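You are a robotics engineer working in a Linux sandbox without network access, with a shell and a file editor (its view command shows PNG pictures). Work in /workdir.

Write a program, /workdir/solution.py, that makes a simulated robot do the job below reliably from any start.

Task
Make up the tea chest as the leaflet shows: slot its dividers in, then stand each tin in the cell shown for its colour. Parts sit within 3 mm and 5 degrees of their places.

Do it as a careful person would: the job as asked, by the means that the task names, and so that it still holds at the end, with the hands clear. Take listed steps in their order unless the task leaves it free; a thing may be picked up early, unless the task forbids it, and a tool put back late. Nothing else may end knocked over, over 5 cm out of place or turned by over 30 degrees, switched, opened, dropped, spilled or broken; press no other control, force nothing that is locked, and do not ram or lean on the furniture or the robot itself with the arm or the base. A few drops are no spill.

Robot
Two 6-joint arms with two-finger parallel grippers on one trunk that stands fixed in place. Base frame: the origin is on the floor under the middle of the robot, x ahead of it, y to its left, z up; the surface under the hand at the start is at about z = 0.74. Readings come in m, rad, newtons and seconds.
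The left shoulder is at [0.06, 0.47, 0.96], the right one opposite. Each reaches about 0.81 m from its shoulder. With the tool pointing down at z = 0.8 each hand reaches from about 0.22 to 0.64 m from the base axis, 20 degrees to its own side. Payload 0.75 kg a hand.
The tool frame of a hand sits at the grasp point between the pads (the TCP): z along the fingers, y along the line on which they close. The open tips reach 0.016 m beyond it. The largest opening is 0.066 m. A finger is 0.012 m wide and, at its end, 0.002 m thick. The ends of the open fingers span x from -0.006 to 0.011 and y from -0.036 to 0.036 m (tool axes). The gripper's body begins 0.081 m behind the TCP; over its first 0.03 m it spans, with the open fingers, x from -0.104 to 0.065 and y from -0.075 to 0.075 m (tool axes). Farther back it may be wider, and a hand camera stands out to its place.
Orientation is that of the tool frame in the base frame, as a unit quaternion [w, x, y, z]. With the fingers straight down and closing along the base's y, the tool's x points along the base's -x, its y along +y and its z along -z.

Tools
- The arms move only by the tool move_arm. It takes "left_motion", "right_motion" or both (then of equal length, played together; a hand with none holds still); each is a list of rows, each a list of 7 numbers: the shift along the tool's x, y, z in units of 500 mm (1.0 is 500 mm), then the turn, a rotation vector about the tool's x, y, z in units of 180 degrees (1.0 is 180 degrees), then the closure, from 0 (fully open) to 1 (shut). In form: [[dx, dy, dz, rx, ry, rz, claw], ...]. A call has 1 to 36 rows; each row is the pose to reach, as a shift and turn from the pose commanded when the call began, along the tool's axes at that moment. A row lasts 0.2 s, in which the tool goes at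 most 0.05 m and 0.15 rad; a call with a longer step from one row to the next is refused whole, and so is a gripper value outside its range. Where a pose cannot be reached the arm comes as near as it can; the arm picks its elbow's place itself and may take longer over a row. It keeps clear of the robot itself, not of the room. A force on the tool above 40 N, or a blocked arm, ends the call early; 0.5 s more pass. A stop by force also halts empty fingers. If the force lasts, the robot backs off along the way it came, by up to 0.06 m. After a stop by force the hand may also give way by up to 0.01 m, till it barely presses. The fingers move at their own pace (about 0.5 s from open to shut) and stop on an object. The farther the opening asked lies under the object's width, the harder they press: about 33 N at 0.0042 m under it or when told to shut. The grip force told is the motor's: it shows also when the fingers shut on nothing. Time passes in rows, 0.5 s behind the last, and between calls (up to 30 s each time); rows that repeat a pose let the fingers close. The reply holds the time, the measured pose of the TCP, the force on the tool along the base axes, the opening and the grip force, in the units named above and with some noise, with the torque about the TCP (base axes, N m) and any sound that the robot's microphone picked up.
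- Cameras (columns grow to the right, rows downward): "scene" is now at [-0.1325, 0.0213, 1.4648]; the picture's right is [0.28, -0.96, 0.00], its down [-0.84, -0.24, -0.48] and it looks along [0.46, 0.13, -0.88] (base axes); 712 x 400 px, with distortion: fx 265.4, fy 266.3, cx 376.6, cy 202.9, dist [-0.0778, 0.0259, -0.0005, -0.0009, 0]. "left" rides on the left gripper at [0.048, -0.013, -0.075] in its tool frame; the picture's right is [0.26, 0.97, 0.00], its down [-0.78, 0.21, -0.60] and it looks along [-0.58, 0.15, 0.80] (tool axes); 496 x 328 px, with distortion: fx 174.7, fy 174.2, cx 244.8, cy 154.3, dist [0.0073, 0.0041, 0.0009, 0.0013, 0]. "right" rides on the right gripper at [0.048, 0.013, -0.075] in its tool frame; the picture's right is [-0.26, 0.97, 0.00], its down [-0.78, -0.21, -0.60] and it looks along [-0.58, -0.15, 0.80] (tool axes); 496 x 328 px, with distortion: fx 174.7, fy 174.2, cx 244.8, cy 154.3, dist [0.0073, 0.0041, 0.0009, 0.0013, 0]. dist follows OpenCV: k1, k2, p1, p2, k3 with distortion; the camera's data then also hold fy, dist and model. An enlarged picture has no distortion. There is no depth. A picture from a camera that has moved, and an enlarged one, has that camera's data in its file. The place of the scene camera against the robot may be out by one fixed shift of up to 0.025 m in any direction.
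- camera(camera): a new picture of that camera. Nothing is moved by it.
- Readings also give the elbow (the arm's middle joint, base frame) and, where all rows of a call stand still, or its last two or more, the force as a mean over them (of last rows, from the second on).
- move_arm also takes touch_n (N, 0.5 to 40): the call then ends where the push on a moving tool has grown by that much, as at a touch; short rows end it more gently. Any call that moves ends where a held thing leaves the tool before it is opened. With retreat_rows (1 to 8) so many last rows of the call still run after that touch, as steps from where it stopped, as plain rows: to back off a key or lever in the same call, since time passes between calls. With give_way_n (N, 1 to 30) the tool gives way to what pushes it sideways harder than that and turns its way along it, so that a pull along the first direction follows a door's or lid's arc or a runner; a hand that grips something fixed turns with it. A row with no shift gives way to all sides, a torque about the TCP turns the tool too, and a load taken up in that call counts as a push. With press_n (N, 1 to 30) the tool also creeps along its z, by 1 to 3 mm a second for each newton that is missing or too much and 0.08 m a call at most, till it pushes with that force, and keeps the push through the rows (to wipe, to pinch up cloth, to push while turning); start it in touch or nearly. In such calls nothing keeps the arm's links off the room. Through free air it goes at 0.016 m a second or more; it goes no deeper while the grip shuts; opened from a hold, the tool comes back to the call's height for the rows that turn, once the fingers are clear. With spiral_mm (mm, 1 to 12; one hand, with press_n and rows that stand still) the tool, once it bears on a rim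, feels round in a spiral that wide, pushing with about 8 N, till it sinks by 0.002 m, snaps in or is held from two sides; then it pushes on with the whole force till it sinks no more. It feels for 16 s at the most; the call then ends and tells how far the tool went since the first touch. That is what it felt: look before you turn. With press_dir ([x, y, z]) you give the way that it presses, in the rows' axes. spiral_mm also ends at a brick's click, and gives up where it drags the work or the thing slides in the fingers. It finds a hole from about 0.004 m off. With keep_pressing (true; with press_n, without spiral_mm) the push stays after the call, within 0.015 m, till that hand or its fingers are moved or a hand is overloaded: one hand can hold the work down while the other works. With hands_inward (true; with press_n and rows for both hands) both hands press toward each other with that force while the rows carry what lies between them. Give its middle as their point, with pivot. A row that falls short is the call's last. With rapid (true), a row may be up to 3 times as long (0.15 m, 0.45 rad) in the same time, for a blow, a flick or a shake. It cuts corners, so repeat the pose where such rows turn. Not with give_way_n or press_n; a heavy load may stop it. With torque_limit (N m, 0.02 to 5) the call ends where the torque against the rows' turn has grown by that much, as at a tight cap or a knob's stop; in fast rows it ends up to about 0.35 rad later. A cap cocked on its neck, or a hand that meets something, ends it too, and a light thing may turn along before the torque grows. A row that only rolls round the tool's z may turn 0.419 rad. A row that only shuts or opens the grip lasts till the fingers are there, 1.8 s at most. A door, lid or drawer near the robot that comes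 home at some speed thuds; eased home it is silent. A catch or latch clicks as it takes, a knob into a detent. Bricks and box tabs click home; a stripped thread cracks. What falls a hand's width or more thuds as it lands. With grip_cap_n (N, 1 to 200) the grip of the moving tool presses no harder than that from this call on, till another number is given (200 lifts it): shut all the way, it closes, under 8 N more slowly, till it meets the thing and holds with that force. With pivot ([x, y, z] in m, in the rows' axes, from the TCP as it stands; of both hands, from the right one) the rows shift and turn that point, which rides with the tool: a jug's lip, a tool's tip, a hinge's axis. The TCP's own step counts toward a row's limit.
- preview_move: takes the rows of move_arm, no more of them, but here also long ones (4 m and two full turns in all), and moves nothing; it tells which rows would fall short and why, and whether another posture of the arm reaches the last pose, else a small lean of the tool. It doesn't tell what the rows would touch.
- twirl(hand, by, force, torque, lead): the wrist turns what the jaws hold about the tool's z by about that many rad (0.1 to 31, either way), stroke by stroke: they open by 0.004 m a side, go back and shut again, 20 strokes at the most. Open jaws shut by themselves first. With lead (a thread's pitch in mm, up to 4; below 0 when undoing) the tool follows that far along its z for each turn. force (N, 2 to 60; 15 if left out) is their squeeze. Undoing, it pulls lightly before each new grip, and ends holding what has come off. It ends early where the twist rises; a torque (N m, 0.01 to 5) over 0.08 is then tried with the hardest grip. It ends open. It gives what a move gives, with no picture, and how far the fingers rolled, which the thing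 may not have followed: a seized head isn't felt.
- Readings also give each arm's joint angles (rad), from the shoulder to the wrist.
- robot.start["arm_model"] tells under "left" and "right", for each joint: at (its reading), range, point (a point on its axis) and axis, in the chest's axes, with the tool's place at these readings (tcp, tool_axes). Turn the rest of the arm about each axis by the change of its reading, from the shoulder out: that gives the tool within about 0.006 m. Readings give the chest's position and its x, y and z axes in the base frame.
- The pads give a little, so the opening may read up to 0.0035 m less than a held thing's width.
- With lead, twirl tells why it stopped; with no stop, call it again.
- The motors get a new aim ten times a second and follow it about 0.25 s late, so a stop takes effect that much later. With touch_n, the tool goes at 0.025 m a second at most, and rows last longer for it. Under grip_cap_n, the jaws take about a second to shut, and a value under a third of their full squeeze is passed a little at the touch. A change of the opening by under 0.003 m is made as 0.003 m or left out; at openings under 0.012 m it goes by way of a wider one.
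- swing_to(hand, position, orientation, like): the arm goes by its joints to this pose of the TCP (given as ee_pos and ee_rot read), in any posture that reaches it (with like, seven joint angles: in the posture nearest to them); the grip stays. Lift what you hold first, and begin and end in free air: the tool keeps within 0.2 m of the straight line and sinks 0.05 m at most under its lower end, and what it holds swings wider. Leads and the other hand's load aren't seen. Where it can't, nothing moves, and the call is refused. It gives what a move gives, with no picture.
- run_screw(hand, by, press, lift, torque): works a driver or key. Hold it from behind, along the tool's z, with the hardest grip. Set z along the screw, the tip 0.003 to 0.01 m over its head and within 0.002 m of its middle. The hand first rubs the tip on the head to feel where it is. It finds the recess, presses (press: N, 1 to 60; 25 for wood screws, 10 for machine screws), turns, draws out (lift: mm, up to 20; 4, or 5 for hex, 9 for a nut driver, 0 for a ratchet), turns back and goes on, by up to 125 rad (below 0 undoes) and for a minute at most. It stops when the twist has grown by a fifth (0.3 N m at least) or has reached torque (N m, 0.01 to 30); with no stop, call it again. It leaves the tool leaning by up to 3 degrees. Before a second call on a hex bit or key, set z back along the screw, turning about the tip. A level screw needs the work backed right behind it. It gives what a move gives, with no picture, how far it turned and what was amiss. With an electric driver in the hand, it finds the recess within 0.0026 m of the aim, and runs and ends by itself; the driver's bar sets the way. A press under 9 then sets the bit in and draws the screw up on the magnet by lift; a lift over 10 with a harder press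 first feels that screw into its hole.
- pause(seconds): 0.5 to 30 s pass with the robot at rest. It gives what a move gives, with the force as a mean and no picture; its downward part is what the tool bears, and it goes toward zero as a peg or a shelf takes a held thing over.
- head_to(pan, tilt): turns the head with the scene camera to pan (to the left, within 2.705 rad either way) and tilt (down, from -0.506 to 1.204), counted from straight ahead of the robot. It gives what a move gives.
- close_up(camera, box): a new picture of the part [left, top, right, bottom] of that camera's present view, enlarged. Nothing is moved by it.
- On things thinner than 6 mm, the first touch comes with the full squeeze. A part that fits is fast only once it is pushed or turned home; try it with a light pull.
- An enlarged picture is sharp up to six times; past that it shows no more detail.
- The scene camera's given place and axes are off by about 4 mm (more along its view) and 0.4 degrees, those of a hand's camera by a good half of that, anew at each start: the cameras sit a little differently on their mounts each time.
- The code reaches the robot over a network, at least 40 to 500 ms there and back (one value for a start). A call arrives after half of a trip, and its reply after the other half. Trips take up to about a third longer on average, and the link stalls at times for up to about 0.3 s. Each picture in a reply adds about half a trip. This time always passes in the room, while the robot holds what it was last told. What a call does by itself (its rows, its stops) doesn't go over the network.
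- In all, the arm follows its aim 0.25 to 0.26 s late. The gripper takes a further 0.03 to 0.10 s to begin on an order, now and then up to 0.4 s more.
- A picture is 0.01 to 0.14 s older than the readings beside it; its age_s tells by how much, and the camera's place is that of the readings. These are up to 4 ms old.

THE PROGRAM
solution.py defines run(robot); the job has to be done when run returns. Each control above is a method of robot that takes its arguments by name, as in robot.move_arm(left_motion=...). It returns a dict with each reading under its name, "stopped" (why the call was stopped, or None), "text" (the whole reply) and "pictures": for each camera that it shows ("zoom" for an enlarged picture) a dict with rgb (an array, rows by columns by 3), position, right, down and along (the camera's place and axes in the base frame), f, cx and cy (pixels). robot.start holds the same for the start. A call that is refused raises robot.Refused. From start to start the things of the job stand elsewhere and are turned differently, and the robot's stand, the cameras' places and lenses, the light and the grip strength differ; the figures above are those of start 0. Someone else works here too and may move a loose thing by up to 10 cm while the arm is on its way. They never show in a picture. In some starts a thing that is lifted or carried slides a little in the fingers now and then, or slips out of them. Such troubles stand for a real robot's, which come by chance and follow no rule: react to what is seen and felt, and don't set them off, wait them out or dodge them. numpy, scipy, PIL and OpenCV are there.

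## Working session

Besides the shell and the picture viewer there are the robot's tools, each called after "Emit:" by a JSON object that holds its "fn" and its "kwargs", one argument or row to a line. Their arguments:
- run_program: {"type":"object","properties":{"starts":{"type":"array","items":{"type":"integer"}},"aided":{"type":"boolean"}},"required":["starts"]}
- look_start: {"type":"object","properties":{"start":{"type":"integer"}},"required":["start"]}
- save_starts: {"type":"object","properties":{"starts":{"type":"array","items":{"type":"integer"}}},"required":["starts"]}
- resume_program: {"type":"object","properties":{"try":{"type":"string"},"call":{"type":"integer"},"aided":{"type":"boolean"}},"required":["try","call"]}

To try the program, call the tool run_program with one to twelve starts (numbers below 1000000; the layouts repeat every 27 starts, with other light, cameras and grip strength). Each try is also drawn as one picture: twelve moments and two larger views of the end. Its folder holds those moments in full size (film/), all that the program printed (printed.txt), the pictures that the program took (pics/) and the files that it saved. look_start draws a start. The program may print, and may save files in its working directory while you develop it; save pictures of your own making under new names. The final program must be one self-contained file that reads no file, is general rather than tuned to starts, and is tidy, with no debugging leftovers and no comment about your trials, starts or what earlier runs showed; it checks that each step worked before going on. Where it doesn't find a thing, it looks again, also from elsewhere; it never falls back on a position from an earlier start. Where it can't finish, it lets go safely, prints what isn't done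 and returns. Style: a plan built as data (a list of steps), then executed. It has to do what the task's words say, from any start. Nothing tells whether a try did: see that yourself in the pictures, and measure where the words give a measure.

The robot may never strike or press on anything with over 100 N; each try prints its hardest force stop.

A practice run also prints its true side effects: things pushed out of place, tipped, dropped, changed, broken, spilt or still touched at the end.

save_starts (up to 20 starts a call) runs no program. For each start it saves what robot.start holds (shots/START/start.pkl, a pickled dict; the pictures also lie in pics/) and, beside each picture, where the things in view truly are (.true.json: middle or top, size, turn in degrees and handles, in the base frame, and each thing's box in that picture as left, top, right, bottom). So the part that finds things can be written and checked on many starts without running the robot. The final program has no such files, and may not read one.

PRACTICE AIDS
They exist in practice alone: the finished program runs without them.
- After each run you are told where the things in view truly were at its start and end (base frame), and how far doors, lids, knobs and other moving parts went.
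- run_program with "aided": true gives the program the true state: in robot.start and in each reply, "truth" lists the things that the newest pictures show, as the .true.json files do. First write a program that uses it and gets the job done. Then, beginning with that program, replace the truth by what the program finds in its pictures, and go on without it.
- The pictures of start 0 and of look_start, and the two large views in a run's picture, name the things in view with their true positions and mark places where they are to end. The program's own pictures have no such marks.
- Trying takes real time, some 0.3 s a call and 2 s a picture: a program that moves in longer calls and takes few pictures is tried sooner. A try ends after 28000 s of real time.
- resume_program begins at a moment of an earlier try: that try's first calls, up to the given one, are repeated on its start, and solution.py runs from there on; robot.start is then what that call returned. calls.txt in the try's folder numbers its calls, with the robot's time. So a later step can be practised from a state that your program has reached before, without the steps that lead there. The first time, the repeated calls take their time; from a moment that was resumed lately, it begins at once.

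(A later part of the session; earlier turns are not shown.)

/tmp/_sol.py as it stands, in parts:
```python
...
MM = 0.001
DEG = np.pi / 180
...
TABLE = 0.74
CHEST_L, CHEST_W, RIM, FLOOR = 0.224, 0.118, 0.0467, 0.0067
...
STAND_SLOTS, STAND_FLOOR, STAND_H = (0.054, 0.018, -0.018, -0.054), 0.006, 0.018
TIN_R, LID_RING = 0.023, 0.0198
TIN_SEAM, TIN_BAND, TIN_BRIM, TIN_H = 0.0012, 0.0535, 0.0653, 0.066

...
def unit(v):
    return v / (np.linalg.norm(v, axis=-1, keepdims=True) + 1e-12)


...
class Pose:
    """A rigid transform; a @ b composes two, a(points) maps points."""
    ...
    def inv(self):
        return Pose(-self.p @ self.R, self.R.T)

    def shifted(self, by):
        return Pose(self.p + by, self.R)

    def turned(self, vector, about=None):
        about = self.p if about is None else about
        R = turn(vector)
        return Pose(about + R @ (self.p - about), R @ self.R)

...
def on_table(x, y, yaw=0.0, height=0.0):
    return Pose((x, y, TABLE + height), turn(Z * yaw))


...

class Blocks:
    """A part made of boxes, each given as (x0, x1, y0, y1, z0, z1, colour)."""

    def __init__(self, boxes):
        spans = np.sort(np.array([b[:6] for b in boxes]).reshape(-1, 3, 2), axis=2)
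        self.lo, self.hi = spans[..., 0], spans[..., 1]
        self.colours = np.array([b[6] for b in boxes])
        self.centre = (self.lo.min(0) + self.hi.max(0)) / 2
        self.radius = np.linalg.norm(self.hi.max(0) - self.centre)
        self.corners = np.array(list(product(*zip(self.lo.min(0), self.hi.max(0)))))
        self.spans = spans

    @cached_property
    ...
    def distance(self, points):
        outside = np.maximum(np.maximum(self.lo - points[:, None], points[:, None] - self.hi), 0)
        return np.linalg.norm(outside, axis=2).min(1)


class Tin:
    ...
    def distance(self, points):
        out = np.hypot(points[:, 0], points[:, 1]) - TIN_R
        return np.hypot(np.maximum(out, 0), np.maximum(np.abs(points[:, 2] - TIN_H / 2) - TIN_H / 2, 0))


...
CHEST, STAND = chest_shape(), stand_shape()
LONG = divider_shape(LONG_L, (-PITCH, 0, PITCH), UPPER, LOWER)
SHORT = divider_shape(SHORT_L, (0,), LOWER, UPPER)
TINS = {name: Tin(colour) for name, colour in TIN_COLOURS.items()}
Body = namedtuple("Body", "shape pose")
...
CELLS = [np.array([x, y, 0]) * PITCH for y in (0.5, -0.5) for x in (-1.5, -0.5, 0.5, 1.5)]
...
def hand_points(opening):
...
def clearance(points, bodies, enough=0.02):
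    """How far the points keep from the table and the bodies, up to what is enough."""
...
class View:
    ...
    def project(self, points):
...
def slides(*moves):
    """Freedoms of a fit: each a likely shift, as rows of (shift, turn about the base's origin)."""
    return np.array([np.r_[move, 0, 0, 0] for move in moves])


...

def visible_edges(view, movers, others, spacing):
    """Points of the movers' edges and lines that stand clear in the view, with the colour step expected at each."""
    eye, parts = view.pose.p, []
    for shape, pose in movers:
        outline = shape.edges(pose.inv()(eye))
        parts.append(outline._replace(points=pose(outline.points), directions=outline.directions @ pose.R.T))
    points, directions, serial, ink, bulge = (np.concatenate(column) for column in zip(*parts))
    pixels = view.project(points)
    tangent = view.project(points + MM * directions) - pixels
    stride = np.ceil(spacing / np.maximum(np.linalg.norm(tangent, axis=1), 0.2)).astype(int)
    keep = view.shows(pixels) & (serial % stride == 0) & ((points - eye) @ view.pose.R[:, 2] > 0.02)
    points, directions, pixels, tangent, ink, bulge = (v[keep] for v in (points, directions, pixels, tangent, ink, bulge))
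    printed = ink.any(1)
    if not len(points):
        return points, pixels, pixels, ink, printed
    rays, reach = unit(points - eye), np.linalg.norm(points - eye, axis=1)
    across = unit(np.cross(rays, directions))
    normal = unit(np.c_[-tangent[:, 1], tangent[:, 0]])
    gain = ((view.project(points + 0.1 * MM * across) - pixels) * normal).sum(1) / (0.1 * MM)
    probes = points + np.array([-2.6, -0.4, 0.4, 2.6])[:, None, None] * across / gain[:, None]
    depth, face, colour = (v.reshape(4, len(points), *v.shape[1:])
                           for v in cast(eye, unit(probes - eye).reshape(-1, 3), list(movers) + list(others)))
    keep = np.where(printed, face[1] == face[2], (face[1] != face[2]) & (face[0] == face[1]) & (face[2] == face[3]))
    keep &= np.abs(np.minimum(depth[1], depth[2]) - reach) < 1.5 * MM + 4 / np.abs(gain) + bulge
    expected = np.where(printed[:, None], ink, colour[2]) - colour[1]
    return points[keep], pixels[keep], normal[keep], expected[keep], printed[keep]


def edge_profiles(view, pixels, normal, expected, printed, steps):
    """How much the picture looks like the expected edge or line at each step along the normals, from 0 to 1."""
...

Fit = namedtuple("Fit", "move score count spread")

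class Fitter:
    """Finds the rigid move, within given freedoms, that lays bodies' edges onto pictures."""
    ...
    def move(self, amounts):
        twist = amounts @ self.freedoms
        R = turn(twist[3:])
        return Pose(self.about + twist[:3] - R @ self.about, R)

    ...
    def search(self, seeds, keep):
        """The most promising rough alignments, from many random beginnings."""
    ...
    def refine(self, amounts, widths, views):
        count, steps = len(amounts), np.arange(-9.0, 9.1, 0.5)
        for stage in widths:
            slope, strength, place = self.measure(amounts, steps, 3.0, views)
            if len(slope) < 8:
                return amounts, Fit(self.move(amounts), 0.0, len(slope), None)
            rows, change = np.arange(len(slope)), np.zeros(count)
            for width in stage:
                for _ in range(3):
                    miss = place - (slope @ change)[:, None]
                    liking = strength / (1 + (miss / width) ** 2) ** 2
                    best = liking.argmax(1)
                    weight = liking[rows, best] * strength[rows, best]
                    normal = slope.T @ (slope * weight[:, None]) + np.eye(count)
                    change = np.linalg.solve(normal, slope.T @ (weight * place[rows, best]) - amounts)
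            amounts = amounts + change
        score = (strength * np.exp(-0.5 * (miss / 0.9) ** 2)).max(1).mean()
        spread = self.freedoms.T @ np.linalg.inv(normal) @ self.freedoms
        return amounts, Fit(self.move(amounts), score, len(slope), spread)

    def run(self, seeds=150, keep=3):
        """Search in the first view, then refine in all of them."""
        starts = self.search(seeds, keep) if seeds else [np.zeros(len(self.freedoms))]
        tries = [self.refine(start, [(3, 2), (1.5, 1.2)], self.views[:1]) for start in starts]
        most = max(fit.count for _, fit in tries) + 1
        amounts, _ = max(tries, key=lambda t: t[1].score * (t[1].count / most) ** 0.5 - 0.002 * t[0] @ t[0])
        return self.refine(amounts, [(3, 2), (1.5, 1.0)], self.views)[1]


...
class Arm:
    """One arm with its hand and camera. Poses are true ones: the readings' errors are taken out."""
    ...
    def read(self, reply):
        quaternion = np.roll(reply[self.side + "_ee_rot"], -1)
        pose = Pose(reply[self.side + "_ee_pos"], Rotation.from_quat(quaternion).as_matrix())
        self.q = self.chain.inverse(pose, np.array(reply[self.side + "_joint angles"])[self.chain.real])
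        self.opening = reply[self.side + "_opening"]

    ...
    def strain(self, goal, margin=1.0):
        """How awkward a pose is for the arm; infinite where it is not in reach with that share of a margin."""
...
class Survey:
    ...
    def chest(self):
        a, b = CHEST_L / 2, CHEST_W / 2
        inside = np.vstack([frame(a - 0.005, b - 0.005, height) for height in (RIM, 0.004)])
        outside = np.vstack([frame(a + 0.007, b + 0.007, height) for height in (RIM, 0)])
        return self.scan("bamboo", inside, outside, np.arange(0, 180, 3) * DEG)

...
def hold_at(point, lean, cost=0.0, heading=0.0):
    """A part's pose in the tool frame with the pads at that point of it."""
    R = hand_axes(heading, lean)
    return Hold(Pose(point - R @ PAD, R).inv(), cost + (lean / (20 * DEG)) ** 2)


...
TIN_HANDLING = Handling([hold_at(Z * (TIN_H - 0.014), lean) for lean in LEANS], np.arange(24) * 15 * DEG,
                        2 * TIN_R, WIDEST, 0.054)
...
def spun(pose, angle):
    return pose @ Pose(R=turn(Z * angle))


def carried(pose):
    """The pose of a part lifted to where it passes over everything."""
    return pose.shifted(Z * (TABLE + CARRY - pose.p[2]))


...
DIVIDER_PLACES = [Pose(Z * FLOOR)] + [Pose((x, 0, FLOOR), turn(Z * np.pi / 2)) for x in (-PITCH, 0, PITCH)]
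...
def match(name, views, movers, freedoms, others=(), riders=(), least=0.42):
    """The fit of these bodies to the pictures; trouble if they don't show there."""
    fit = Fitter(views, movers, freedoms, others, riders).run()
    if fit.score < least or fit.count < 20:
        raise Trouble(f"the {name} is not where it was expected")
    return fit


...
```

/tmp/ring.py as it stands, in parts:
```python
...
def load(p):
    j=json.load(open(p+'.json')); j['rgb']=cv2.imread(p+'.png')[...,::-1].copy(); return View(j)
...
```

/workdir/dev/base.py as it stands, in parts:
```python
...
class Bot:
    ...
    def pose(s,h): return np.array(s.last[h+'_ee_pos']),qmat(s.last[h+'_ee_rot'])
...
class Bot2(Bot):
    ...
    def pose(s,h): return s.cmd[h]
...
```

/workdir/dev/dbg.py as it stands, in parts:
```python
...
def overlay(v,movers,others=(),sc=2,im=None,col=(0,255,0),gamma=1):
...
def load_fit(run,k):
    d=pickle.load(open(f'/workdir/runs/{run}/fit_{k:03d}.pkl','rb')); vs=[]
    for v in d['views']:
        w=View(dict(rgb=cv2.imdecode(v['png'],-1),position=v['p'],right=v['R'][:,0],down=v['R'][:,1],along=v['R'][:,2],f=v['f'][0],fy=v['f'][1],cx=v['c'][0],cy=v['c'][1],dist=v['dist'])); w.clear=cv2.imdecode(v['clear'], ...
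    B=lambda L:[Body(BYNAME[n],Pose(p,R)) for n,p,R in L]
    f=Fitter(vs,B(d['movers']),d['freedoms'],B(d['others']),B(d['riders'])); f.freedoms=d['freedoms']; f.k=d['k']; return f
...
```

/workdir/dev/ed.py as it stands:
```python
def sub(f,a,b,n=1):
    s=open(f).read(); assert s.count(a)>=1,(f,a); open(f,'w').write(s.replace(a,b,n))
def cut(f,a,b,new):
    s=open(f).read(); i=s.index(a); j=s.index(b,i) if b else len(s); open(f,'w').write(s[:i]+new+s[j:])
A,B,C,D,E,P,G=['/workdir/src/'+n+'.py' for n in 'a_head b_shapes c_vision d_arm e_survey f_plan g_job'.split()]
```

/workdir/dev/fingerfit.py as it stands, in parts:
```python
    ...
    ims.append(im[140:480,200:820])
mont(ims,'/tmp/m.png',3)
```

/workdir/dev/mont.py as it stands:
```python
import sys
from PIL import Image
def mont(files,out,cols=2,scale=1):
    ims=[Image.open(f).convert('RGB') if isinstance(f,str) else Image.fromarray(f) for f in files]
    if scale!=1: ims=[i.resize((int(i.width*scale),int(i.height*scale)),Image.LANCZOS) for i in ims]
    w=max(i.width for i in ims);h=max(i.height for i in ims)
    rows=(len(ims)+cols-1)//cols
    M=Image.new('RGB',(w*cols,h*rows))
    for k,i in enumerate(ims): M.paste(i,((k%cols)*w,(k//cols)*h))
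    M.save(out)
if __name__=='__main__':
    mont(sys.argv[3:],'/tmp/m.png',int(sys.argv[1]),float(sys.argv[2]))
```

```bash
cd /workdir
python - <<'E'
import sys; sys.path.insert(0,'/workdir/dev')
from dbg import *
S=pickle.load(open('shots/8/start.pkl','rb'))
class R: start=S
arm=Arm(R,'left')
f=load_fit('025_start8',167); obs=f.others; chest=[b for b in obs if b.shape is CHEST][0].pose
tgt=chest@Pose(CELLS[4]+Z*FLOOR)
for h in TIN_HANDLING.holds[:5]:
  for dx,dz in ((0,0),(1.5,0),(-1.5,0),(0,-2)):
    hold=h.pose@Pose((dx*MM,0,-dz*MM)); out=[]
    for s in TIN_HANDLING.spins:
        low=spun(tgt,s)@hold.inv(); c=arm.strain(carried(spun(tgt,s))@hold.inv(),.2)+0*arm.strain(low,.2)
        if np.isfinite(c): out.append(f'{s/DEG:.0f}:{c:.1f}/{clearance(low(hand_points(.054)),obs)*1e3:.1f}')
    print(round(np.degrees(np.arccos(-h.pose.R[2,2]))),dx,dz,' '.join(out))
E
```

```text
0 0 0 0:2.1/0.0 15:2.2/0.0 30:2.3/0.0 45:2.5/3.3 75:2.6/0.0 90:2.4/0.0 105:2.3/0.0 120:2.2/0.0 135:2.1/3.3 150:2.0/0.0 165:2.0/0.0 180:1.9/0.0 195:1.9/0.0 210:1.9/0.0 225:1.9/5.8 240:1.9/0.0 255:1.9/0.0 270:1.9/0.0 285:1.9/0.0 300:1.9/0.0 315:1.9/3.3 330:2.0/0.0 345:2.0/0.0
0 1.5 0 0:2.1/0.0 15:2.3/0.0 30:2.4/0.0 45:2.6/4.6 75:2.7/0.0 90:2.5/0.0 105:2.3/0.0 120:2.2/0.0 135:2.1/4.4 150:2.0/0.0 165:1.9/0.0 180:1.9/0.0 195:1.8/0.0 210:1.8/0.0 225:1.8/4.4 240:1.8/0.0 255:1.8/0.0 270:1.8/0.0 285:1.8/0.0 300:1.9/0.0 315:1.9/4.4 330:2.0/0.0 345:2.0/0.0
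0 -1.5 0 0:2.1/0.0 15:2.2/0.0 30:2.3/0.0 45:2.4/2.3 75:2.5/0.0 90:2.4/0.0 105:2.2/0.0 120:2.1/0.0 135:2.1/2.3 150:2.0/0.0 165:2.0/0.0 180:1.9/0.0 195:1.9/0.0 210:1.9/0.0 225:1.9/7.2 240:1.9/0.0 255:1.9/0.0 270:1.9/0.0 285:1.9/0.0 300:1.9/0.0 315:2.0/2.3 330:2.0/0.0 345:2.0/0.0
0 0 -2 0:2.1/0.0 15:2.2/0.0 30:2.3/0.0 45:2.5/2.7 75:2.6/0.0 90:2.4/0.0 105:2.3/0.0 120:2.2/0.0 135:2.1/2.7 150:2.0/0.0 165:1.9/0.0 180:1.9/0.0 195:1.9/0.0 210:1.8/0.0 225:1.8/5.5 240:1.8/0.0 255:1.8/0.0 270:1.8/0.0 285:1.9/0.0 300:1.9/0.0 315:1.9/2.7 330:2.0/0.0 345:2.0/0.0
10 0 0 0:2.9/0.0 120:3.2/0.0 135:2.7/2.8 150:2.2/0.0 165:1.7/0.0 180:1.3/0.0 195:1.0/0.0 210:0.8/0.0 225:0.6/2.8 240:0.6/0.0 255:0.6/0.0 270:0.7/0.0 285:0.9/0.0 300:1.1/0.0 315:1.5/2.8 330:1.9/0.0 345:2.4/0.0
10 1.5 0 0:2.9/0.0 120:3.2/0.0 135:2.7/1.3 150:2.2/0.0 165:1.7/0.0 180:1.3/0.0 195:1.0/0.0 210:0.8/0.0 225:0.6/1.3 240:0.5/0.0 255:0.6/0.0 270:0.7/0.0 285:0.8/0.0 300:1.1/0.0 315:1.5/1.3 330:1.9/0.0 345:2.4/0.0
10 -1.5 0 0:2.8/0.0 15:3.3/0.0 120:3.1/0.0 135:2.7/4.3 150:2.2/0.0 165:1.7/0.0 180:1.4/0.0 195:1.1/0.0 210:0.8/0.0 225:0.7/4.3 240:0.6/0.0 255:0.6/0.0 270:0.7/0.0 285:0.9/0.0 300:1.2/0.0 315:1.5/4.3 330:1.9/0.0 345:2.4/0.0
10 0 -2 0:2.9/0.0 120:3.2/0.0 135:2.7/2.4 150:2.2/0.0 165:1.7/0.0 180:1.3/0.0 195:1.0/0.0 210:0.8/0.0 225:0.6/2.4 240:0.6/0.0 255:0.6/0.0 270:0.7/0.0 285:0.9/0.0 300:1.1/0.0 315:1.5/2.4 330:1.9/0.0 345:2.4/0.0
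20 0 0 150:2.5/0.8 165:1.6/0.0 180:1.0/0.0 195:0.5/0.0 210:0.2/0.0 225:0.1/0.5 240:0.0/0.0 255:0.0/0.0 270:0.1/0.0 285:0.3/0.0 300:0.7/0.8 315:1.2/0.5 330:1.9/0.0 345:2.8/0.0
20 1.5 0 150:2.5/1.7 165:1.6/0.0 180:1.0/0.0 195:0.5/0.0 210:0.2/0.0 225:0.1/0.0 240:0.0/0.0 255:0.0/0.0 270:0.1/0.0 285:0.3/0.0 300:0.7/1.7 315:1.2/0.0 330:1.9/0.0 345:2.8/0.0
20 -1.5 0 150:2.4/0.0 165:1.6/0.0 180:1.0/0.0 195:0.5/0.0 210:0.3/0.0 225:0.1/1.4 240:0.0/0.0 255:0.0/0.0 270:0.1/0.0 285:0.3/0.0 300:0.7/0.0 315:1.2/1.4 330:1.9/0.0 345:2.8/0.0
20 0 -2 150:2.4/0.1 165:1.6/0.0 180:1.0/0.0 195:0.5/0.0 210:0.2/0.0 225:0.1/0.0 240:0.0/0.0 255:0.0/0.0 270:0.1/0.0 285:0.3/0.0 300:0.7/0.1 315:1.2/0.0 330:1.9/0.0 345:2.8/0.0
29 0 0 150:2.7/2.4 165:1.6/0.0 180:0.8/0.0 195:0.4/0.0 210:0.2/0.0 225:0.1/0.0 240:0.0/0.0 255:0.0/0.0 270:0.1/0.0 285:0.3/0.0 300:0.5/2.4 315:1.1/0.0 330:2.0/0.0
29 1.5 0 150:2.8/1.9 165:1.6/0.0 180:0.8/0.0 195:0.4/0.0 210:0.2/0.0 225:0.1/0.0 240:0.0/0.0 255:0.0/0.0 270:0.1/0.0 285:0.3/0.0 300:0.5/1.9 315:1.1/0.0 330:2.0/0.0
29 -1.5 0 150:2.7/1.0 165:1.6/0.0 180:0.8/0.0 195:0.4/0.0 210:0.2/0.0 225:0.1/0.0 240:0.0/0.0 255:0.0/0.0 270:0.1/0.0 285:0.3/0.0 300:0.5/1.0 315:1.1/0.0 330:2.0/0.0 345:3.2/0.0
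29 0 -2 150:2.7/2.2 165:1.6/0.0 180:0.8/0.0 195:0.4/0.0 210:0.2/0.0 225:0.1/0.0 240:0.0/0.0 255:0.0/0.0 270:0.1/0.0 285:0.3/0.0 300:0.5/2.2 315:1.1/0.0 330:2.0/0.0
37 0 0 150:3.0/0.2 165:1.6/0.0 180:0.8/0.0 195:0.5/0.0 210:0.4/0.0 225:0.2/0.0 240:0.3/0.0 255:0.2/0.0 270:0.3/0.0 285:0.5/0.0 300:0.6/0.2 315:1.1/0.0 330:2.1/0.0
37 1.5 0 150:3.0/0.0 165:1.6/0.0 180:0.8/0.0 195:0.5/0.0 210:0.4/0.0 225:0.2/0.0 240:0.3/0.0 255:0.2/0.0 270:0.3/0.0 285:0.5/0.0 300:0.6/0.0 315:1.0/0.0 330:2.1/0.0
37 -1.5 0 150:3.0/1.5 165:1.6/0.0 180:0.8/0.0 195:0.5/0.0 210:0.4/0.0 225:0.2/0.0 240:0.3/0.0 255:0.2/0.0 270:0.3/0.0 285:0.5/0.0 300:0.6/1.5 315:1.1/0.0 330:2.1/0.0
37 0 -2 150:3.0/0.0 165:1.6/0.0 180:0.8/0.0 195:0.5/0.0 210:0.4/0.0 225:0.2/0.0 240:0.3/0.0 255:0.2/0.0 270:0.3/0.0 285:0.5/0.0 300:0.6/0.0 315:1.0/0.0 330:2.1/0.0
```

```bash
cd /workdir && cat > dev/ends.py <<'E'
import sys,glob,re
tot=0;extra=0
for r in sorted(glob.glob(f'/workdir/runs/{sys.argv[1]}*')):
    seqs=[]
    for l in open(r+'/trace.txt'):
        if '] SLOT' in l: seqs.append([])
        if '] ENDS' in l: seqs[-1].append(re.findall(r'-?\d+\.\d',l[l.index('ENDS'):]))
    for s in seqs:
        tot+=1
        if len(s)>5: extra+=1; print(r.split('/')[-1],'; '.join(' '.join(e[:3])+'|'+' '.join(e[3:]) for e in s[2:]))
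print(tot,extra)
E
python dev/ends.py 025
```

```text
025_start0 1.3 0.5 3.5|-0.1 1.5 -7.4; 1.2 0.5 15.9|0.4 3.5 0.3; 1.3 0.2 15.2|0.3 -5.0 0.1; 1.0 0.5 16.2|0.4 -0.5 3.9; 1.1 -0.6 23.1|-0.1 -0.7 21.2; 1.0 -0.6 39.7|-0.0 -0.8 39.8
025_start0 0.3 -0.1 6.6|0.9 -0.2 -0.1; 0.8 -0.2 10.6|0.5 0.9 1.9; 2.8 0.7 18.9|-0.4 1.8 1.9; 3.2 1.1 19.4|-0.6 1.2 1.2; 0.9 0.2 12.5|0.5 -0.6 3.1
025_start10 1.9 -2.3 0.1|-0.8 -0.9 -5.5; -0.4 2.5 0.0|1.6 2.7 -8.5; 3.5 -0.3 3.6|-2.2 -0.9 -7.6; 1.2 0.4 15.6|0.4 -2.2 -0.3; 1.0 -0.3 16.4|0.3 0.7 4.6; 0.4 -0.4 39.9|0.6 -0.4 39.7
025_start10 2.4 -0.5 4.0|-1.0 -1.6 -4.4; 3.4 1.3 9.0|-2.0 0.2 -0.1; 0.1 -1.9 0.3|1.2 -2.1 -7.6; 0.1 0.8 4.6|1.2 1.1 -3.0; 0.6 0.1 10.7|0.7 -0.2 2.4; 0.7 -0.4 40.6|0.4 -0.3 41.7
025_start10 0.6 -0.2 3.5|0.7 -0.6 -4.3; 1.0 0.8 11.3|0.4 1.1 1.8; 1.0 0.8 11.7|0.4 -0.5 3.2; -0.2 0.5 39.9|1.2 0.5 40.0
025_start12 2.5 -0.7 6.0|-1.1 -2.2 -5.9; 1.7 0.3 19.8|0.1 -0.4 1.6; 1.1 0.3 14.2|0.3 0.4 2.5; 0.7 0.4 40.2|0.3 0.1 39.6
025_start12 0.3 -0.6 1.2|1.0 -0.6 -5.7; 1.4 0.8 6.2|-0.1 0.9 -1.5; 1.2 0.8 12.6|0.3 0.4 3.0; -0.2 0.7 39.5|1.2 0.3 40.9
025_start2 3.2 -0.2 3.8|-1.9 -0.7 -7.9; 1.4 0.3 17.1|0.3 -1.6 -0.2; 0.9 0.0 15.9|0.5 0.6 4.2; 0.8 -0.5 40.0|0.2 0.1 39.6
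025_start2 3.5 -1.8 3.6|-2.2 -1.3 -4.8; 1.5 -0.4 3.8|-0.2 -0.3 -4.1; 0.9 -0.3 11.1|0.5 -0.4 2.7; -0.2 0.4 40.1|1.2 0.3 40.1
025_start5 1.8 -0.0 5.1|-0.5 1.7 -6.7; 1.6 -0.6 18.8|0.2 1.7 0.1; 1.3 0.4 19.0|0.3 -1.3 2.9; 1.1 -0.4 39.9|-0.1 -1.2 39.5
025_start6 3.2 1.9 3.6|-1.8 2.7 -9.0; 0.5 0.1 5.5|0.8 -0.5 -5.6; 1.5 -0.8 16.4|0.2 -2.1 -0.4; 2.3 -0.9 22.4|-0.3 -0.1 1.6; 1.1 0.2 17.5|0.3 0.6 5.3; 1.1 -0.5 40.0|-0.1 -0.9 39.4
025_start6 5.1 -0.7 3.7|-3.8 -1.4 -5.2; 0.9 -0.4 11.9|0.4 -0.1 3.6; 0.9 -0.7 37.9|0.1 -0.6 37.5; -0.1 0.0 39.3|1.1 0.2 39.9
025_start6 3.1 0.8 4.6|-1.8 1.1 -4.1; 3.3 0.2 9.5|-1.9 -0.4 -0.6; 1.1 0.3 12.5|0.5 0.2 1.0; 0.9 0.4 12.7|0.4 -0.8 4.1; 0.2 -0.6 38.9|0.8 0.5 39.3
025_start8 1.0 0.3 3.2|0.3 1.0 -8.1; 1.2 0.3 17.0|0.5 -2.9 0.3; 0.4 -0.4 13.5|0.8 3.3 5.2; 1.3 0.2 40.9|-0.2 -0.1 34.6; 1.0 0.1 40.7|-0.0 0.2 39.9
32 14
```

```bash
cd /workdir && cat > /tmp/p.py <<'E'
import sys; sys.path.insert(0,'/workdir/dev')
from ed import *
sub(C,'Fit = namedtuple("Fit", "move score count spread")','''class Fit(namedtuple("Fit", "move score count amounts spread")):
    """A fit's move, the share and number of edge points that show, and its freedoms' amounts and covariance."""

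    def narrow(self, freedoms):
        """What doubt is left of these freedoms, which were the fit's first ones."""
        return np.linalg.cholesky(self.spread[:len(freedoms), :len(freedoms)]).T @ freedoms''')
sub(C,"return amounts, Fit(self.move(amounts), 0.0, len(slope), None)","return Fit(self.move(amounts), 0.0, len(slope), amounts, np.eye(count))")
sub(C,'''        spread = self.freedoms.T @ np.linalg.inv(normal) @ self.freedoms
        return amounts, Fit(self.move(amounts), score, len(slope), spread)
''','''        return Fit(self.move(amounts), score, len(slope), amounts, np.linalg.inv(normal))
''')
cut(C,'''        most = max(fit.count for _, fit in tries) + 1''',None,'''        most = max(fit.count for fit in tries) + 1
        best = max(tries, key=lambda fit: fit.score * (fit.count / most) ** 0.5 - 0.002 * fit.amounts @ fit.amounts)
        return self.refine(best.amounts, [(3, 2), (1.5, 1.0)], self.views)
''')
sub(C,'''def visible_edges(''','''def twisted(pose, twist):
    return pose.turned(twist[3:]).shifted(twist[:3] + np.cross(twist[3:], pose.p))


def visible_edges(''')
E
python /tmp/p.py; cat > dev/fuse.py <<'E'
import sys,re; sys.path.insert(0,'/workdir/dev')
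from dbg import *
def raw(f):
    F=f.freedoms.copy(); F[:,:3]-=np.cross(F[:,3:],f.about); return F
def cases():
  for r in sorted(glob.glob('/workdir/runs/02[45]_*')):
    run=r.split('/')[-1]; L=open(r+'/trace.txt').read().split('\n'); log,_=pickle.load(open(r+'/log2.pkl','rb'))
    for i,l in enumerate(L):
        m=re.match(r'\[(\d+) .*fit(\d+) (\w+) v2',l)
        if m and m[3] in TINS and 'hold' in L[i+1] and 'OBSERVE' in L[i-3] and any('LOWER' in x for x in L[i-7:i]):
            c=int(m[1]); tr=[x[2]['truth'] for x in log[:c] if x[2].get('truth') and x[0]=='move_arm'][-1]
            t=[t for t in tr if t['name'].startswith(m[3]+' tea')]; ch=[t for t in tr if 'chest' in t['name']]
            if t and ch: yield run,int(m[2]),np.array(t[0]['centre']),on_table(*ch[0]['centre'][:2],ch[0]['yaw']*DEG)
if __name__=='__main__':
  out=[]
  for run,k,tc,tch in cases():
    f0,f1,f2=(load_fit(run,j) for j in (k-2,k-1,k))
    r0,r1=f0.run(),f1.run(); chest=r0.move@f0.movers[0].pose
    shape,p0=f2.movers[0]; scene,own=f2.views; true=tch.inv()(tc)
    rel=lambda c,p:(c.inv()(p(shape.centre))-true)*1e3
    res=[rel(chest,f2.run().move@p0)]
    Fp=raw(f2); ro=Fitter([own],[Body(shape,p0)],Fp,f2.others).run(); p1=ro.move@p0; res.append(rel(chest,p1))
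    eye=own.pose.p; ray=unit(chest.p-eye)
    for floor in (0,1):
        Fc=np.vstack([r0.narrow(raw(f0)),floor*slides(X*.5*MM,Y*.5*MM,ray*1.2*MM)]); P1=np.vstack([ro.narrow(Fp),floor*slides(*np.eye(3)*.3*MM)])
        D=np.block([[P1,P1*0],[Fc*0,Fc]]); Fv=r1.narrow(raw(f1))
        rs=Fitter([scene],[Body(shape,p1)],np.vstack([D[:,:6]-D[:,6:],Fv]),f2.others).run()
        ch=rs.amounts[:len(D)]@D; res.append(rel(twisted(chest,ch[6:]),twisted(p1,ch[:6])))
    out.append(res)
    if np.abs(res).max()>2.2: print(run,k,*res,'sc %.2f %.2f n%d'%(ro.score,rs.score,rs.count))
  out=np.array(out); print(len(out)); print(out.mean(0)); print(np.sqrt((out**2).mean(0)))
E
python dev/fuse.py
```

```text
024_start1 117 [ 0.39 -2.69  1.21] [ 2.14 -2.71 -0.88] [ 2.06 -2.67 -0.84] [ 0.56 -3.13  1.75] sc 0.61 0.68 n48
024_start1 135 [ 2.03 -0.73 -0.9 ] [ 2.84 -0.97 -1.47] [ 1.96 -0.87 -0.74] [ 0.9  -0.64  0.01] sc 0.61 0.69 n42
024_start11 146 [-1.89  0.12 -1.15] [-2.6   0.25 -1.74] [-1.96  0.64 -1.41] [-1.63  0.47 -0.83] sc 0.71 0.79 n63
024_start3 146 [ 3.76 -2.33 -0.37] [ 3.79 -2.23 -0.36] [ 2.74 -2.65  0.36] [ 2.07 -2.67  1.39] sc 0.68 0.70 n40
024_start3 152 [ 1.63 -0.86 -0.53] [ 2.37  0.17 -1.4 ] [ 1.46 -1.24 -0.22] [ 1.18 -1.2   0.26] sc 0.74 0.54 n73
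024_start3 158 [ 2.12 -0.84 -0.5 ] [ 2.71 -1.29 -0.77] [ 2.18 -0.95 -1.17] [ 1.58 -1.33 -1.27] sc 0.58 0.57 n26
024_start7 120 [-0.45 -2.26  1.13] [-1.48 -3.22 -0.48] [-0.09 -3.07  0.56] [ 0.28 -2.92  0.86] sc 0.52 0.87 n21
024_start7 126 [ 0.95 -2.32 -0.52] [ 1.   -2.29 -0.59] [ 0.86 -2.44 -0.44] [ 0.58 -2.55 -0.23] sc 0.72 0.77 n45
024_start7 138 [ 1.03 -2.6  -0.07] [ 1.61 -2.64 -0.57] [ 0.95 -2.74  0.09] [ 0.73 -2.77  0.3 ] sc 0.69 0.79 n42
024_start7 151 [-0.09 -2.76  0.31] [-1.02 -2.84 -0.81] [-0.25 -2.43 -0.61] [ 0.04 -2.4  -0.5 ] sc 0.60 0.59 n73
025_start10 144 [-2.03  0.01  0.34] [-2.89  0.21 -0.06] [-1.78  0.16  0.51] [-1.39  0.14  0.67] sc 0.70 0.81 n37
025_start12 118 [ 3.01 -0.52  0.41] [ 3.6  -0.58  0.07] [ 3.13 -0.88  0.2 ] [ 2.56 -1.43  1.56] sc 0.70 0.69 n45
025_start6 134 [-0.67 -1.79  0.97] [-1.47 -2.85 -0.8 ] [-0.67 -3.11 -0.42] [-0.05 -2.57  0.84] sc 0.72 0.78 n42
025_start8 139 [ 1.96 -0.33  0.11] [ 2.44 -0.17 -0.17] [ 1.9  -0.63 -0.  ] [ 1.74 -0.93  0.09] sc 0.61 0.76 n32
025_start8 157 [ 2.36 -0.7  -0.51] [ 3.24  0.32 -1.51] [ 3.1  -0.29 -0.9 ] [ 2.28 -1.05 -0.41] sc 0.54 0.56 n39
025_start9 160 [ 1.72 -0.21  1.4 ] [ 5.09  0.15 -1.35] [ 5.07  0.18 -1.32] [ 0.94 -0.14  1.13] sc 0.73 0.59 n58
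025_start9 181 [-0.99  0.02  0.7 ] [ 2.48 -0.04 -0.64] [-0.2  -0.2   0.12] [-0.83 -0.12  0.24] sc 0.77 0.70 n86
71
[[ 0.34 -0.34 -0.32]
 [ 0.61 -0.33 -0.83]
 [ 0.45 -0.34 -0.39]
 [ 0.22 -0.39  0.02]]
[[1.25 1.19 0.82]
 [1.67 1.29 0.98]
 [1.36 1.31 0.74]
 [1.   1.36 0.76]]
```

```bash
cd /workdir && cat > /tmp/q.py <<'E'
import sys; sys.path.insert(0,'/workdir/dev')
from fuse import *
log,_=pickle.load(open('runs/024_start7/log2.pkl','rb'))
print({n for n,a,r in log if r.get('truth')})
rows=[]
for run,k,tc,tch in cases():
    f0,f2=(load_fit(run,j) for j in (k-2,k))
    r0=f0.run(); chest=r0.move@f0.movers[0].pose
    shape,p0=f2.movers[0]; scene,own=f2.views; true=tch.inv()(tc); Fp=raw(f2)
    ro=Fitter([own],[Body(shape,p0)],Fp,f2.others).run(); p1=ro.move@p0
    e=chest.R@(chest.inv()(p1(shape.centre))-true)*1e3
    x,y,z=unit(Fp[:3,:3]); h=np.cross(y,Z); h*=-np.sign(h@x); s=np.cross(Z,h)
    rows.append((run,e@h,e@s,e[2],np.degrees(np.arccos(-z[2])),(p1(shape.centre)-tc)@h*1e3,(chest.p-tch.p)@h*1e3,(p1(shape.centre)-tc)[2]*1e3,(chest.p-tch.p)[2]*1e3,np.degrees(np.arcsin(np.cross(chest.R[:,2],Z)@s)),np.degrees(np.arcsin(np.cross(p1.R[:,2],Z)@s))))
for run in sorted({r[0] for r in rows}):
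    a=np.array([r[1:] for r in rows if r[0]==run]); print(run,len(a),'fwd',a[:,0].round(1),'side',a[:,1].round(1))
a=np.array([r[1:] for r in rows]); print(a.mean(0),a.std(0))
E
python /tmp/q.py
```

```text
{'swing_to', 'camera', 'head_to', 'move_arm', 'close_up'}
024_start1 8 fwd [3.4 2.2 1.3 2.9 1.2 1.  1.9 1.7] side [-0.4  0.8  0.2  0.6 -0.2 -0.4  0.2  0.9]
024_start11 8 fwd [ 1.8  1.8  2.4  2.2  1.1 -0.8  0.9  1.2] side [ 1.4  0.7  1.1  0.9 -0.1 -0.5  0.2 -0.6]
024_start3 5 fwd [2.  1.1 4.2 1.8 2.9] side [ 0.7  2.  -1.2 -1.6 -0.6]
024_start7 6 fwd [3.3 2.3 0.5 2.7 1.7 2.7] side [ 1.2 -0.9 -1.2 -1.5 -0.5  1.3]
025_start10 8 fwd [ 1.4  2.8  1.6  0.1  1.3  0.3 -0.6  0.2] side [ 0.9  0.6  0.7 -0.1  0.9 -0.3 -0.4 -0.3]
025_start12 1 fwd [3.6] side [0.4]
025_start2 8 fwd [1.2 1.9 0.2 1.  0.4 1.8 1.  1.3] side [-1.  -0.  -0.  -0.1  0.2  0.2  0.1  0.2]
025_start5 8 fwd [2.3 0.9 1.6 1.7 2.  0.6 1.6 2.3] side [-0.2 -0.1 -0.1 -0.3 -0.5 -0.2 -0.6 -0. ]
025_start6 1 fwd [3.2] side [0.1]
025_start8 7 fwd [2.  2.  2.3 1.2 1.2 2.5 1.9] side [ 0.3  0.5 -0.8 -0.4 -0.7 -2.1  1.1]
025_start9 11 fwd [1.2 0.5 5.  1.3 2.1 2.1 2.5 0.3 1.6 0.8 1.3] side [ 0.4  0.4 -1.2  0.4  0.9 -0.2 -0.  -0.4 -1.   0.  -0.5]
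[ 1.68 -0.01 -0.83 16.18  1.14 -0.55 -0.67  0.15  0.   -0.65] [1.03 0.75 0.52 9.88 2.92 2.9  0.57 0.36 0.11 1.63]
```

```bash
cd /workdir && cat > /tmp/q.py <<'E'
import sys,re; sys.path.insert(0,'/workdir/dev')
from dbg import *
import dbg
# scene zooms with seated tins: residuals per feature class
res={k:[] for k in ('brimfar','ring','band','side','seam')}
ims=[]
for run in ('025_start2','025_start5','025_start10','025_start8','024_start1','024_start11'):
    ks=[int(m[1]) for m in re.finditer(r'fit(\d+) \w+ v2',open(f'/workdir/runs/{run}/trace.txt').read())]
    f=load_fit(run,ks[-1]); v=f.views[0]
    for b in f.others:
        if not isinstance(b.shape,Tin) or abs(b.pose.p[2]-TABLE-FLOOR)>.003: continue
        rest=[o for o in f.others if o is not b]+f.movers
        r=Fitter([v],[b],slides(X*2*MM,Y*2*MM),rest).run(); p=r.move@b.pose
        if r.score<.4: continue
        pts,pix,nor,exp,pr=visible_edges(v,[Body(b.shape,p)],rest,2.0)
        st,pl=edge_profiles(v,pix,nor,exp,pr,np.arange(-9,9.1,.5)); lk=st/(1+(pl/2.5)**2)**2; j=lk.argmax(1); i=np.arange(len(j)); off=pl[i,j]; ok=st[i,j]>.4
        loc=p.inv()(pts); rad=unit(loc*[1,1,0])@p.R.T
        gr=((v.project(pts+rad*MM)-pix)*nor).sum(1); gz=((v.project(pts+Z*MM)-pix)*nor).sum(1)
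        z=loc[:,2]; cls=np.where(abs(z-TIN_BRIM)<1e-5,'brimfar',np.where(abs(z-TIN_H)<1e-5,'ring',np.where(abs(z-TIN_BAND)<1e-5,'band',np.where(abs(z-TIN_SEAM)<1e-5,'seam','side'))))
        for c in res:
            m=ok&(cls==c)
            if c=='side':
                for lo,hi,nm in ((0,.052,'side'),(.055,.064,'lidside')):
                    mm=m&(z>lo)&(z<hi)
                    if (gr[mm]>0).sum()>2 or (gr[mm]<0).sum()>2: res.setdefault(nm+'_',[]) if 0 else None; ims.append((nm,np.median(off[mm]/gr[mm])))
            elif m.sum()>8: res[c].append(np.median(off[m]/(gz[m] if c=='band' else gr[m])))
for c in res:
    if res[c]: print(c,len(res[c]),np.median(res[c]).round(2),np.std(res[c]).round(2))
for nm in ('side','lidside'): a=[x for n,x in ims if n==nm]; print(nm,len(a),np.median(a).round(2),np.std(a).round(2))
f=load_fit('025_start9',173); v=f.views[1]; im=overlay(v,[Body(f.movers[0].shape,Fitter([v],f.movers,np.eye(6)*1e-9,f.others).movers[0].pose)][:0],sc=6)[150:1100,1150:1850]
f=load_fit('025_start9',173); v=f.views[0]; im2=cv2.resize(v.rgb[70:230,530:650],(700,950),interpolation=cv2.INTER_CUBIC)
cv2.imwrite('/tmp/m.png',np.hstack([im,im2])[...,::-1])
E
python /tmp/q.py
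```

```text
brimfar 32 -0.2 0.24
ring 37 -0.52 0.18
band 27 1.74 0.54
side 37 -0.31 0.3
lidside 0 nan nan
numpy/_core/fromnumeric.py:3860: RuntimeWarning: Mean of empty slice.
  return _methods._mean(a, axis=axis, dtype=dtype,
numpy/_core/_methods.py:144: RuntimeWarning: invalid value encountered in scalar divide
  ret = ret.dtype.type(ret / rcount)
numpy/_core/_methods.py:222: RuntimeWarning: Degrees of freedom <= 0 for slice
  ret = _var(a, axis=axis, dtype=dtype, out=out, ddof=ddof,
numpy/_core/_methods.py:180: RuntimeWarning: invalid value encountered in divide
  arrmean = um.true_divide(arrmean, div, out=arrmean,
numpy/_core/_methods.py:214: RuntimeWarning: invalid value encountered in scalar divide
  ret = ret.dtype.type(ret / rcount)
```

View /tmp/m.png

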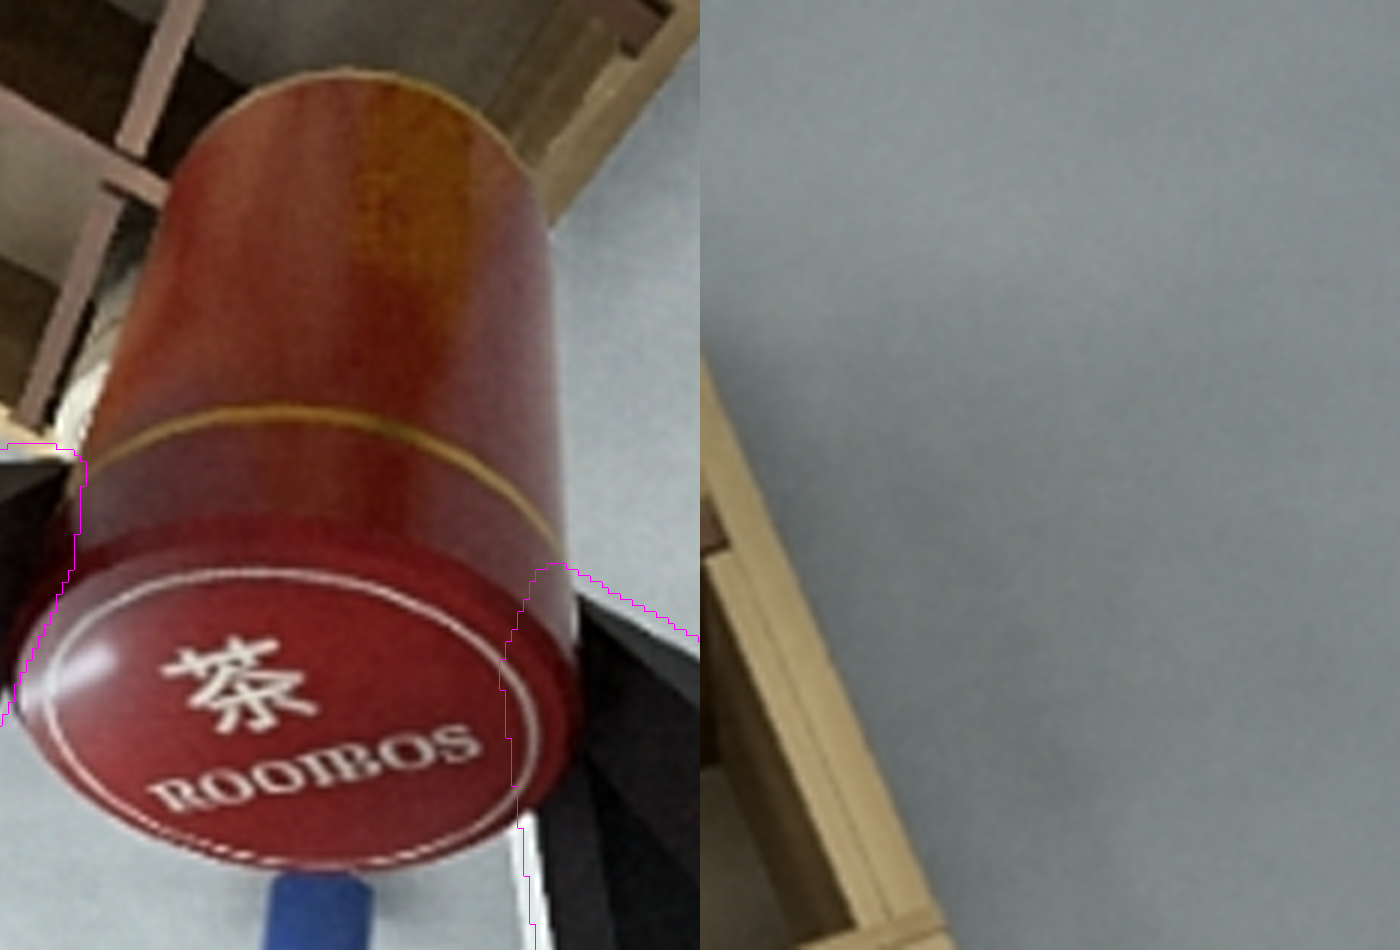

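```bash
cd /workdir && cat > /tmp/q.py <<'E'
import sys; sys.path.insert(0,'/workdir/dev')
from fuse import *
import dbg
data=[]
for run,k,tc,tch in cases():
    f0,f2=(load_fit(run,j) for j in (k-2,k)); chest=f0.run().move@f0.movers[0].pose
    data.append((f2,chest,tch.inv()(tc)))
data=data[::2]
import re
hov=[]
for run in ('025_start2','025_start5','025_start10','025_start8','024_start1','024_start11'):
    L=open(f'/workdir/runs/{run}/trace.txt').read().split('\n')
    for i,l in enumerate(L):
        m=re.search(r'fit(\d+) (\w+) v1',l)
        if m and m[2] in TINS and 'free err' in L[i-1] and 'free err' in L[i+1]: hov.append(load_fit(run,int(m[1])))
hov=hov[::2]
def ev(R,ring_,band,brim,seam):
    dbg.TIN_R,dbg.LID_RING,dbg.TIN_BAND,dbg.TIN_BRIM,dbg.TIN_SEAM=np.array([R,ring_,band,brim,seam])*MM
    rows=[]
    for f2,chest,true in data:
        shape,p0=f2.movers[0]; own=f2.views[1]; Fp=raw(f2)
        ro=Fitter([own],[Body(shape,p0)],Fp,f2.others).run(seeds=30,keep=1); p1=ro.move@p0
        e=chest.R@(chest.inv()(p1(shape.centre))-true)*1e3
        x,y,z=unit(Fp[:3,:3]); h=np.cross(y,Z); h*=-np.sign(h@x); s=np.cross(Z,h)
        rows.append((e@h,e[2],np.degrees(np.arcsin(np.cross(p1.R[:,2],Z)@s)),ro.score))
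    a=np.array(rows); b=[]
    for f in hov: r=f.run(seeds=60,keep=2); b.append(((r.move@f.movers[0].pose).p[2]*1e3-740,r.score))
    print(R,ring_,band,brim,seam,'hand med',np.median(a,0),'sd',a.std(0)[:3],'hover',np.median(b,0),flush=True)
for p in ((23,19.8,53.5,65.3,1.2),(22.7,19.3,55,65.3,1.2),(22.7,19.3,54.3,65.3,1.2),(22.7,19.3,55,64.6,1.2),(22.7,19.3,55,65.3,.4),(22.5,19.3,55,65.3,1.2),(22.7,19.3,55.6,65.3,1.2)): ev(*p)
E
python /tmp/q.py
```

```text
23 19.8 53.5 65.3 1.2 hand med [ 1.84 -0.8  -0.39  0.64] sd [1.09 0.49 1.59] hover [-1.78  0.6 ]
22.7 19.3 55 65.3 1.2 hand med [ 0.84 -0.01  0.06  0.59] sd [1.14 0.48 1.52] hover [-0.25  0.59]
22.7 19.3 54.3 65.3 1.2 hand med [0.84 0.02 0.13 0.63] sd [1.14 0.47 1.54] hover [-0.27  0.6 ]
22.7 19.3 55 64.6 1.2 hand med [0.83 0.51 0.44 0.61] sd [1.12 0.47 1.45] hover [0.23 0.59]
22.7 19.3 55 65.3 0.4 hand med [ 1.05 -0.09  0.2   0.59] sd [1.15 0.5  1.53] hover [-0.28  0.59]
22.5 19.3 55 65.3 1.2 hand med [ 0.57  0.26 -0.    0.59] sd [1.12 0.47 1.51] hover [0.15 0.6 ]
22.7 19.3 55.6 65.3 1.2 hand med [ 0.88 -0.02  0.04  0.57] sd [1.13 0.48 1.55] hover [-0.25  0.59]
```

```bash
cd /workdir && cat > /tmp/p.py <<'E'
import sys; sys.path.insert(0,'/workdir/dev')
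from ed import *
sub(A,"TIN_R, LID_RING = 0.023, 0.0198","TIN_R, LID_RING = 0.0226, 0.01925")
sub(A,"0.0012, 0.0535, 0.0653, 0.066","0.0013, 0.054, 0.0652, 0.066")
sub(B,'''        outside = np.maximum(np.maximum(self.lo - points[:, None], points[:, None] - self.hi), 0)
        return np.linalg.norm(outside, axis=2).min(1)
''','''        return beyond(np.maximum(self.lo - points[:, None], points[:, None] - self.hi)).min(1)
''')
sub(B,'''        out = np.hypot(points[:, 0], points[:, 1]) - TIN_R
        return np.hypot(np.maximum(out, 0), np.maximum(np.abs(points[:, 2] - TIN_H / 2) - TIN_H / 2, 0))
''','''        return beyond(np.c_[np.hypot(points[:, 0], points[:, 1]) - TIN_R, np.abs(points[:, 2] - TIN_H / 2) - TIN_H / 2])
''')
sub(B,'''class Blocks:''','''def beyond(excess):
    """The distance from a solid, below zero inside it, from how far a point is beyond each of its bounds."""
    return np.linalg.norm(np.maximum(excess, 0), axis=-1) + np.minimum(excess.max(-1), 0)


class Blocks:''')
sub(B,"        self.spans = spans\n","")
sub(B,"        spans = np.sort(","        self.spans = np.sort(")
sub(B,"spans[..., 0], spans[..., 1]","self.spans[..., 0], self.spans[..., 1]")
E
python /tmp/p.py; python - <<'E'
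import sys; sys.path.insert(0,'/workdir/dev')
from dbg import *
ch=on_table(0,0); t=TINS['red']
for cell in (1,0):
  obs=[Body(CHEST,ch)]+[Body(s,ch@p) for s,p in zip((LONG,SHORT,SHORT,SHORT),DIVIDER_PLACES)]+[Body(t,ch@Pose(c+Z*FLOOR)) for i,c in enumerate(CELLS) if i!=cell]
  tgt=ch@Pose(CELLS[cell]+Z*FLOOR)
  for depth in (14,11):
    for lean in (0,10,20,29,37):
        row=[]
        for dx in (-1,0,1.5,3,4.5,6):
            h=hold_at(np.array([dx*MM,0,TIN_H-depth*MM]),lean*DEG).pose
            row.append(min(max(clearance((spun(tgt,(q+d)*DEG)@h.inv())(hand_points(.054)),obs) for d in (-15,0,15)) for q in (45,135,225,315))*1e3)
        print(cell,depth,lean,np.array(row).round(1))
E
```

```text
1 14 0 [ 4.5  3.7  2.5  1.5  0.  -1.5]
1 14 10 [2.2 3.2 4.7 3.8 2.3 0.8]
1 14 20 [-0.1  0.9  1.5  2.3  3.6  3.4]
1 14 29 [-1.8 -1.3 -1.3 -0.4  1.1  1.8]
1 14 37 [-3.9 -3.9 -3.4 -1.9 -1.2 -1.2]
1 11 0 [5.6 4.6 3.2 1.8 1.  0.1]
1 11 10 [3.8 4.5 5.7 4.6 3.1 1.6]
1 11 20 [1.  1.3 2.6 4.1 4.9 3.4]
1 11 29 [-1.4 -0.8  0.7  1.7  2.1  3.2]
1 11 37 [-2.9 -1.9 -0.9 -0.9 -0.4  1. ]
0 14 0 [ 4.5  3.7  2.5  1.5  0.  -1.5]
0 14 10 [2.2 3.2 4.7 3.8 2.3 0.8]
0 14 20 [-0.1  0.9  1.5  2.3  3.6  3.4]
0 14 29 [-1.8 -1.3 -1.3 -0.4  1.1  1.8]
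0 14 37 [-3.9 -3.9 -3.4 -1.9 -1.2 -1.2]
0 11 0 [5.6 4.6 3.2 1.8 1.  0.1]
0 11 10 [3.8 4.5 5.7 4.6 3.1 1.6]
0 11 20 [1.  1.3 2.6 4.1 4.9 3.4]
0 11 29 [-1.4 -0.8  0.7  1.7  2.1  3.2]
0 11 37 [-2.9 -1.9 -0.9 -0.9 -0.4  1. ]
```

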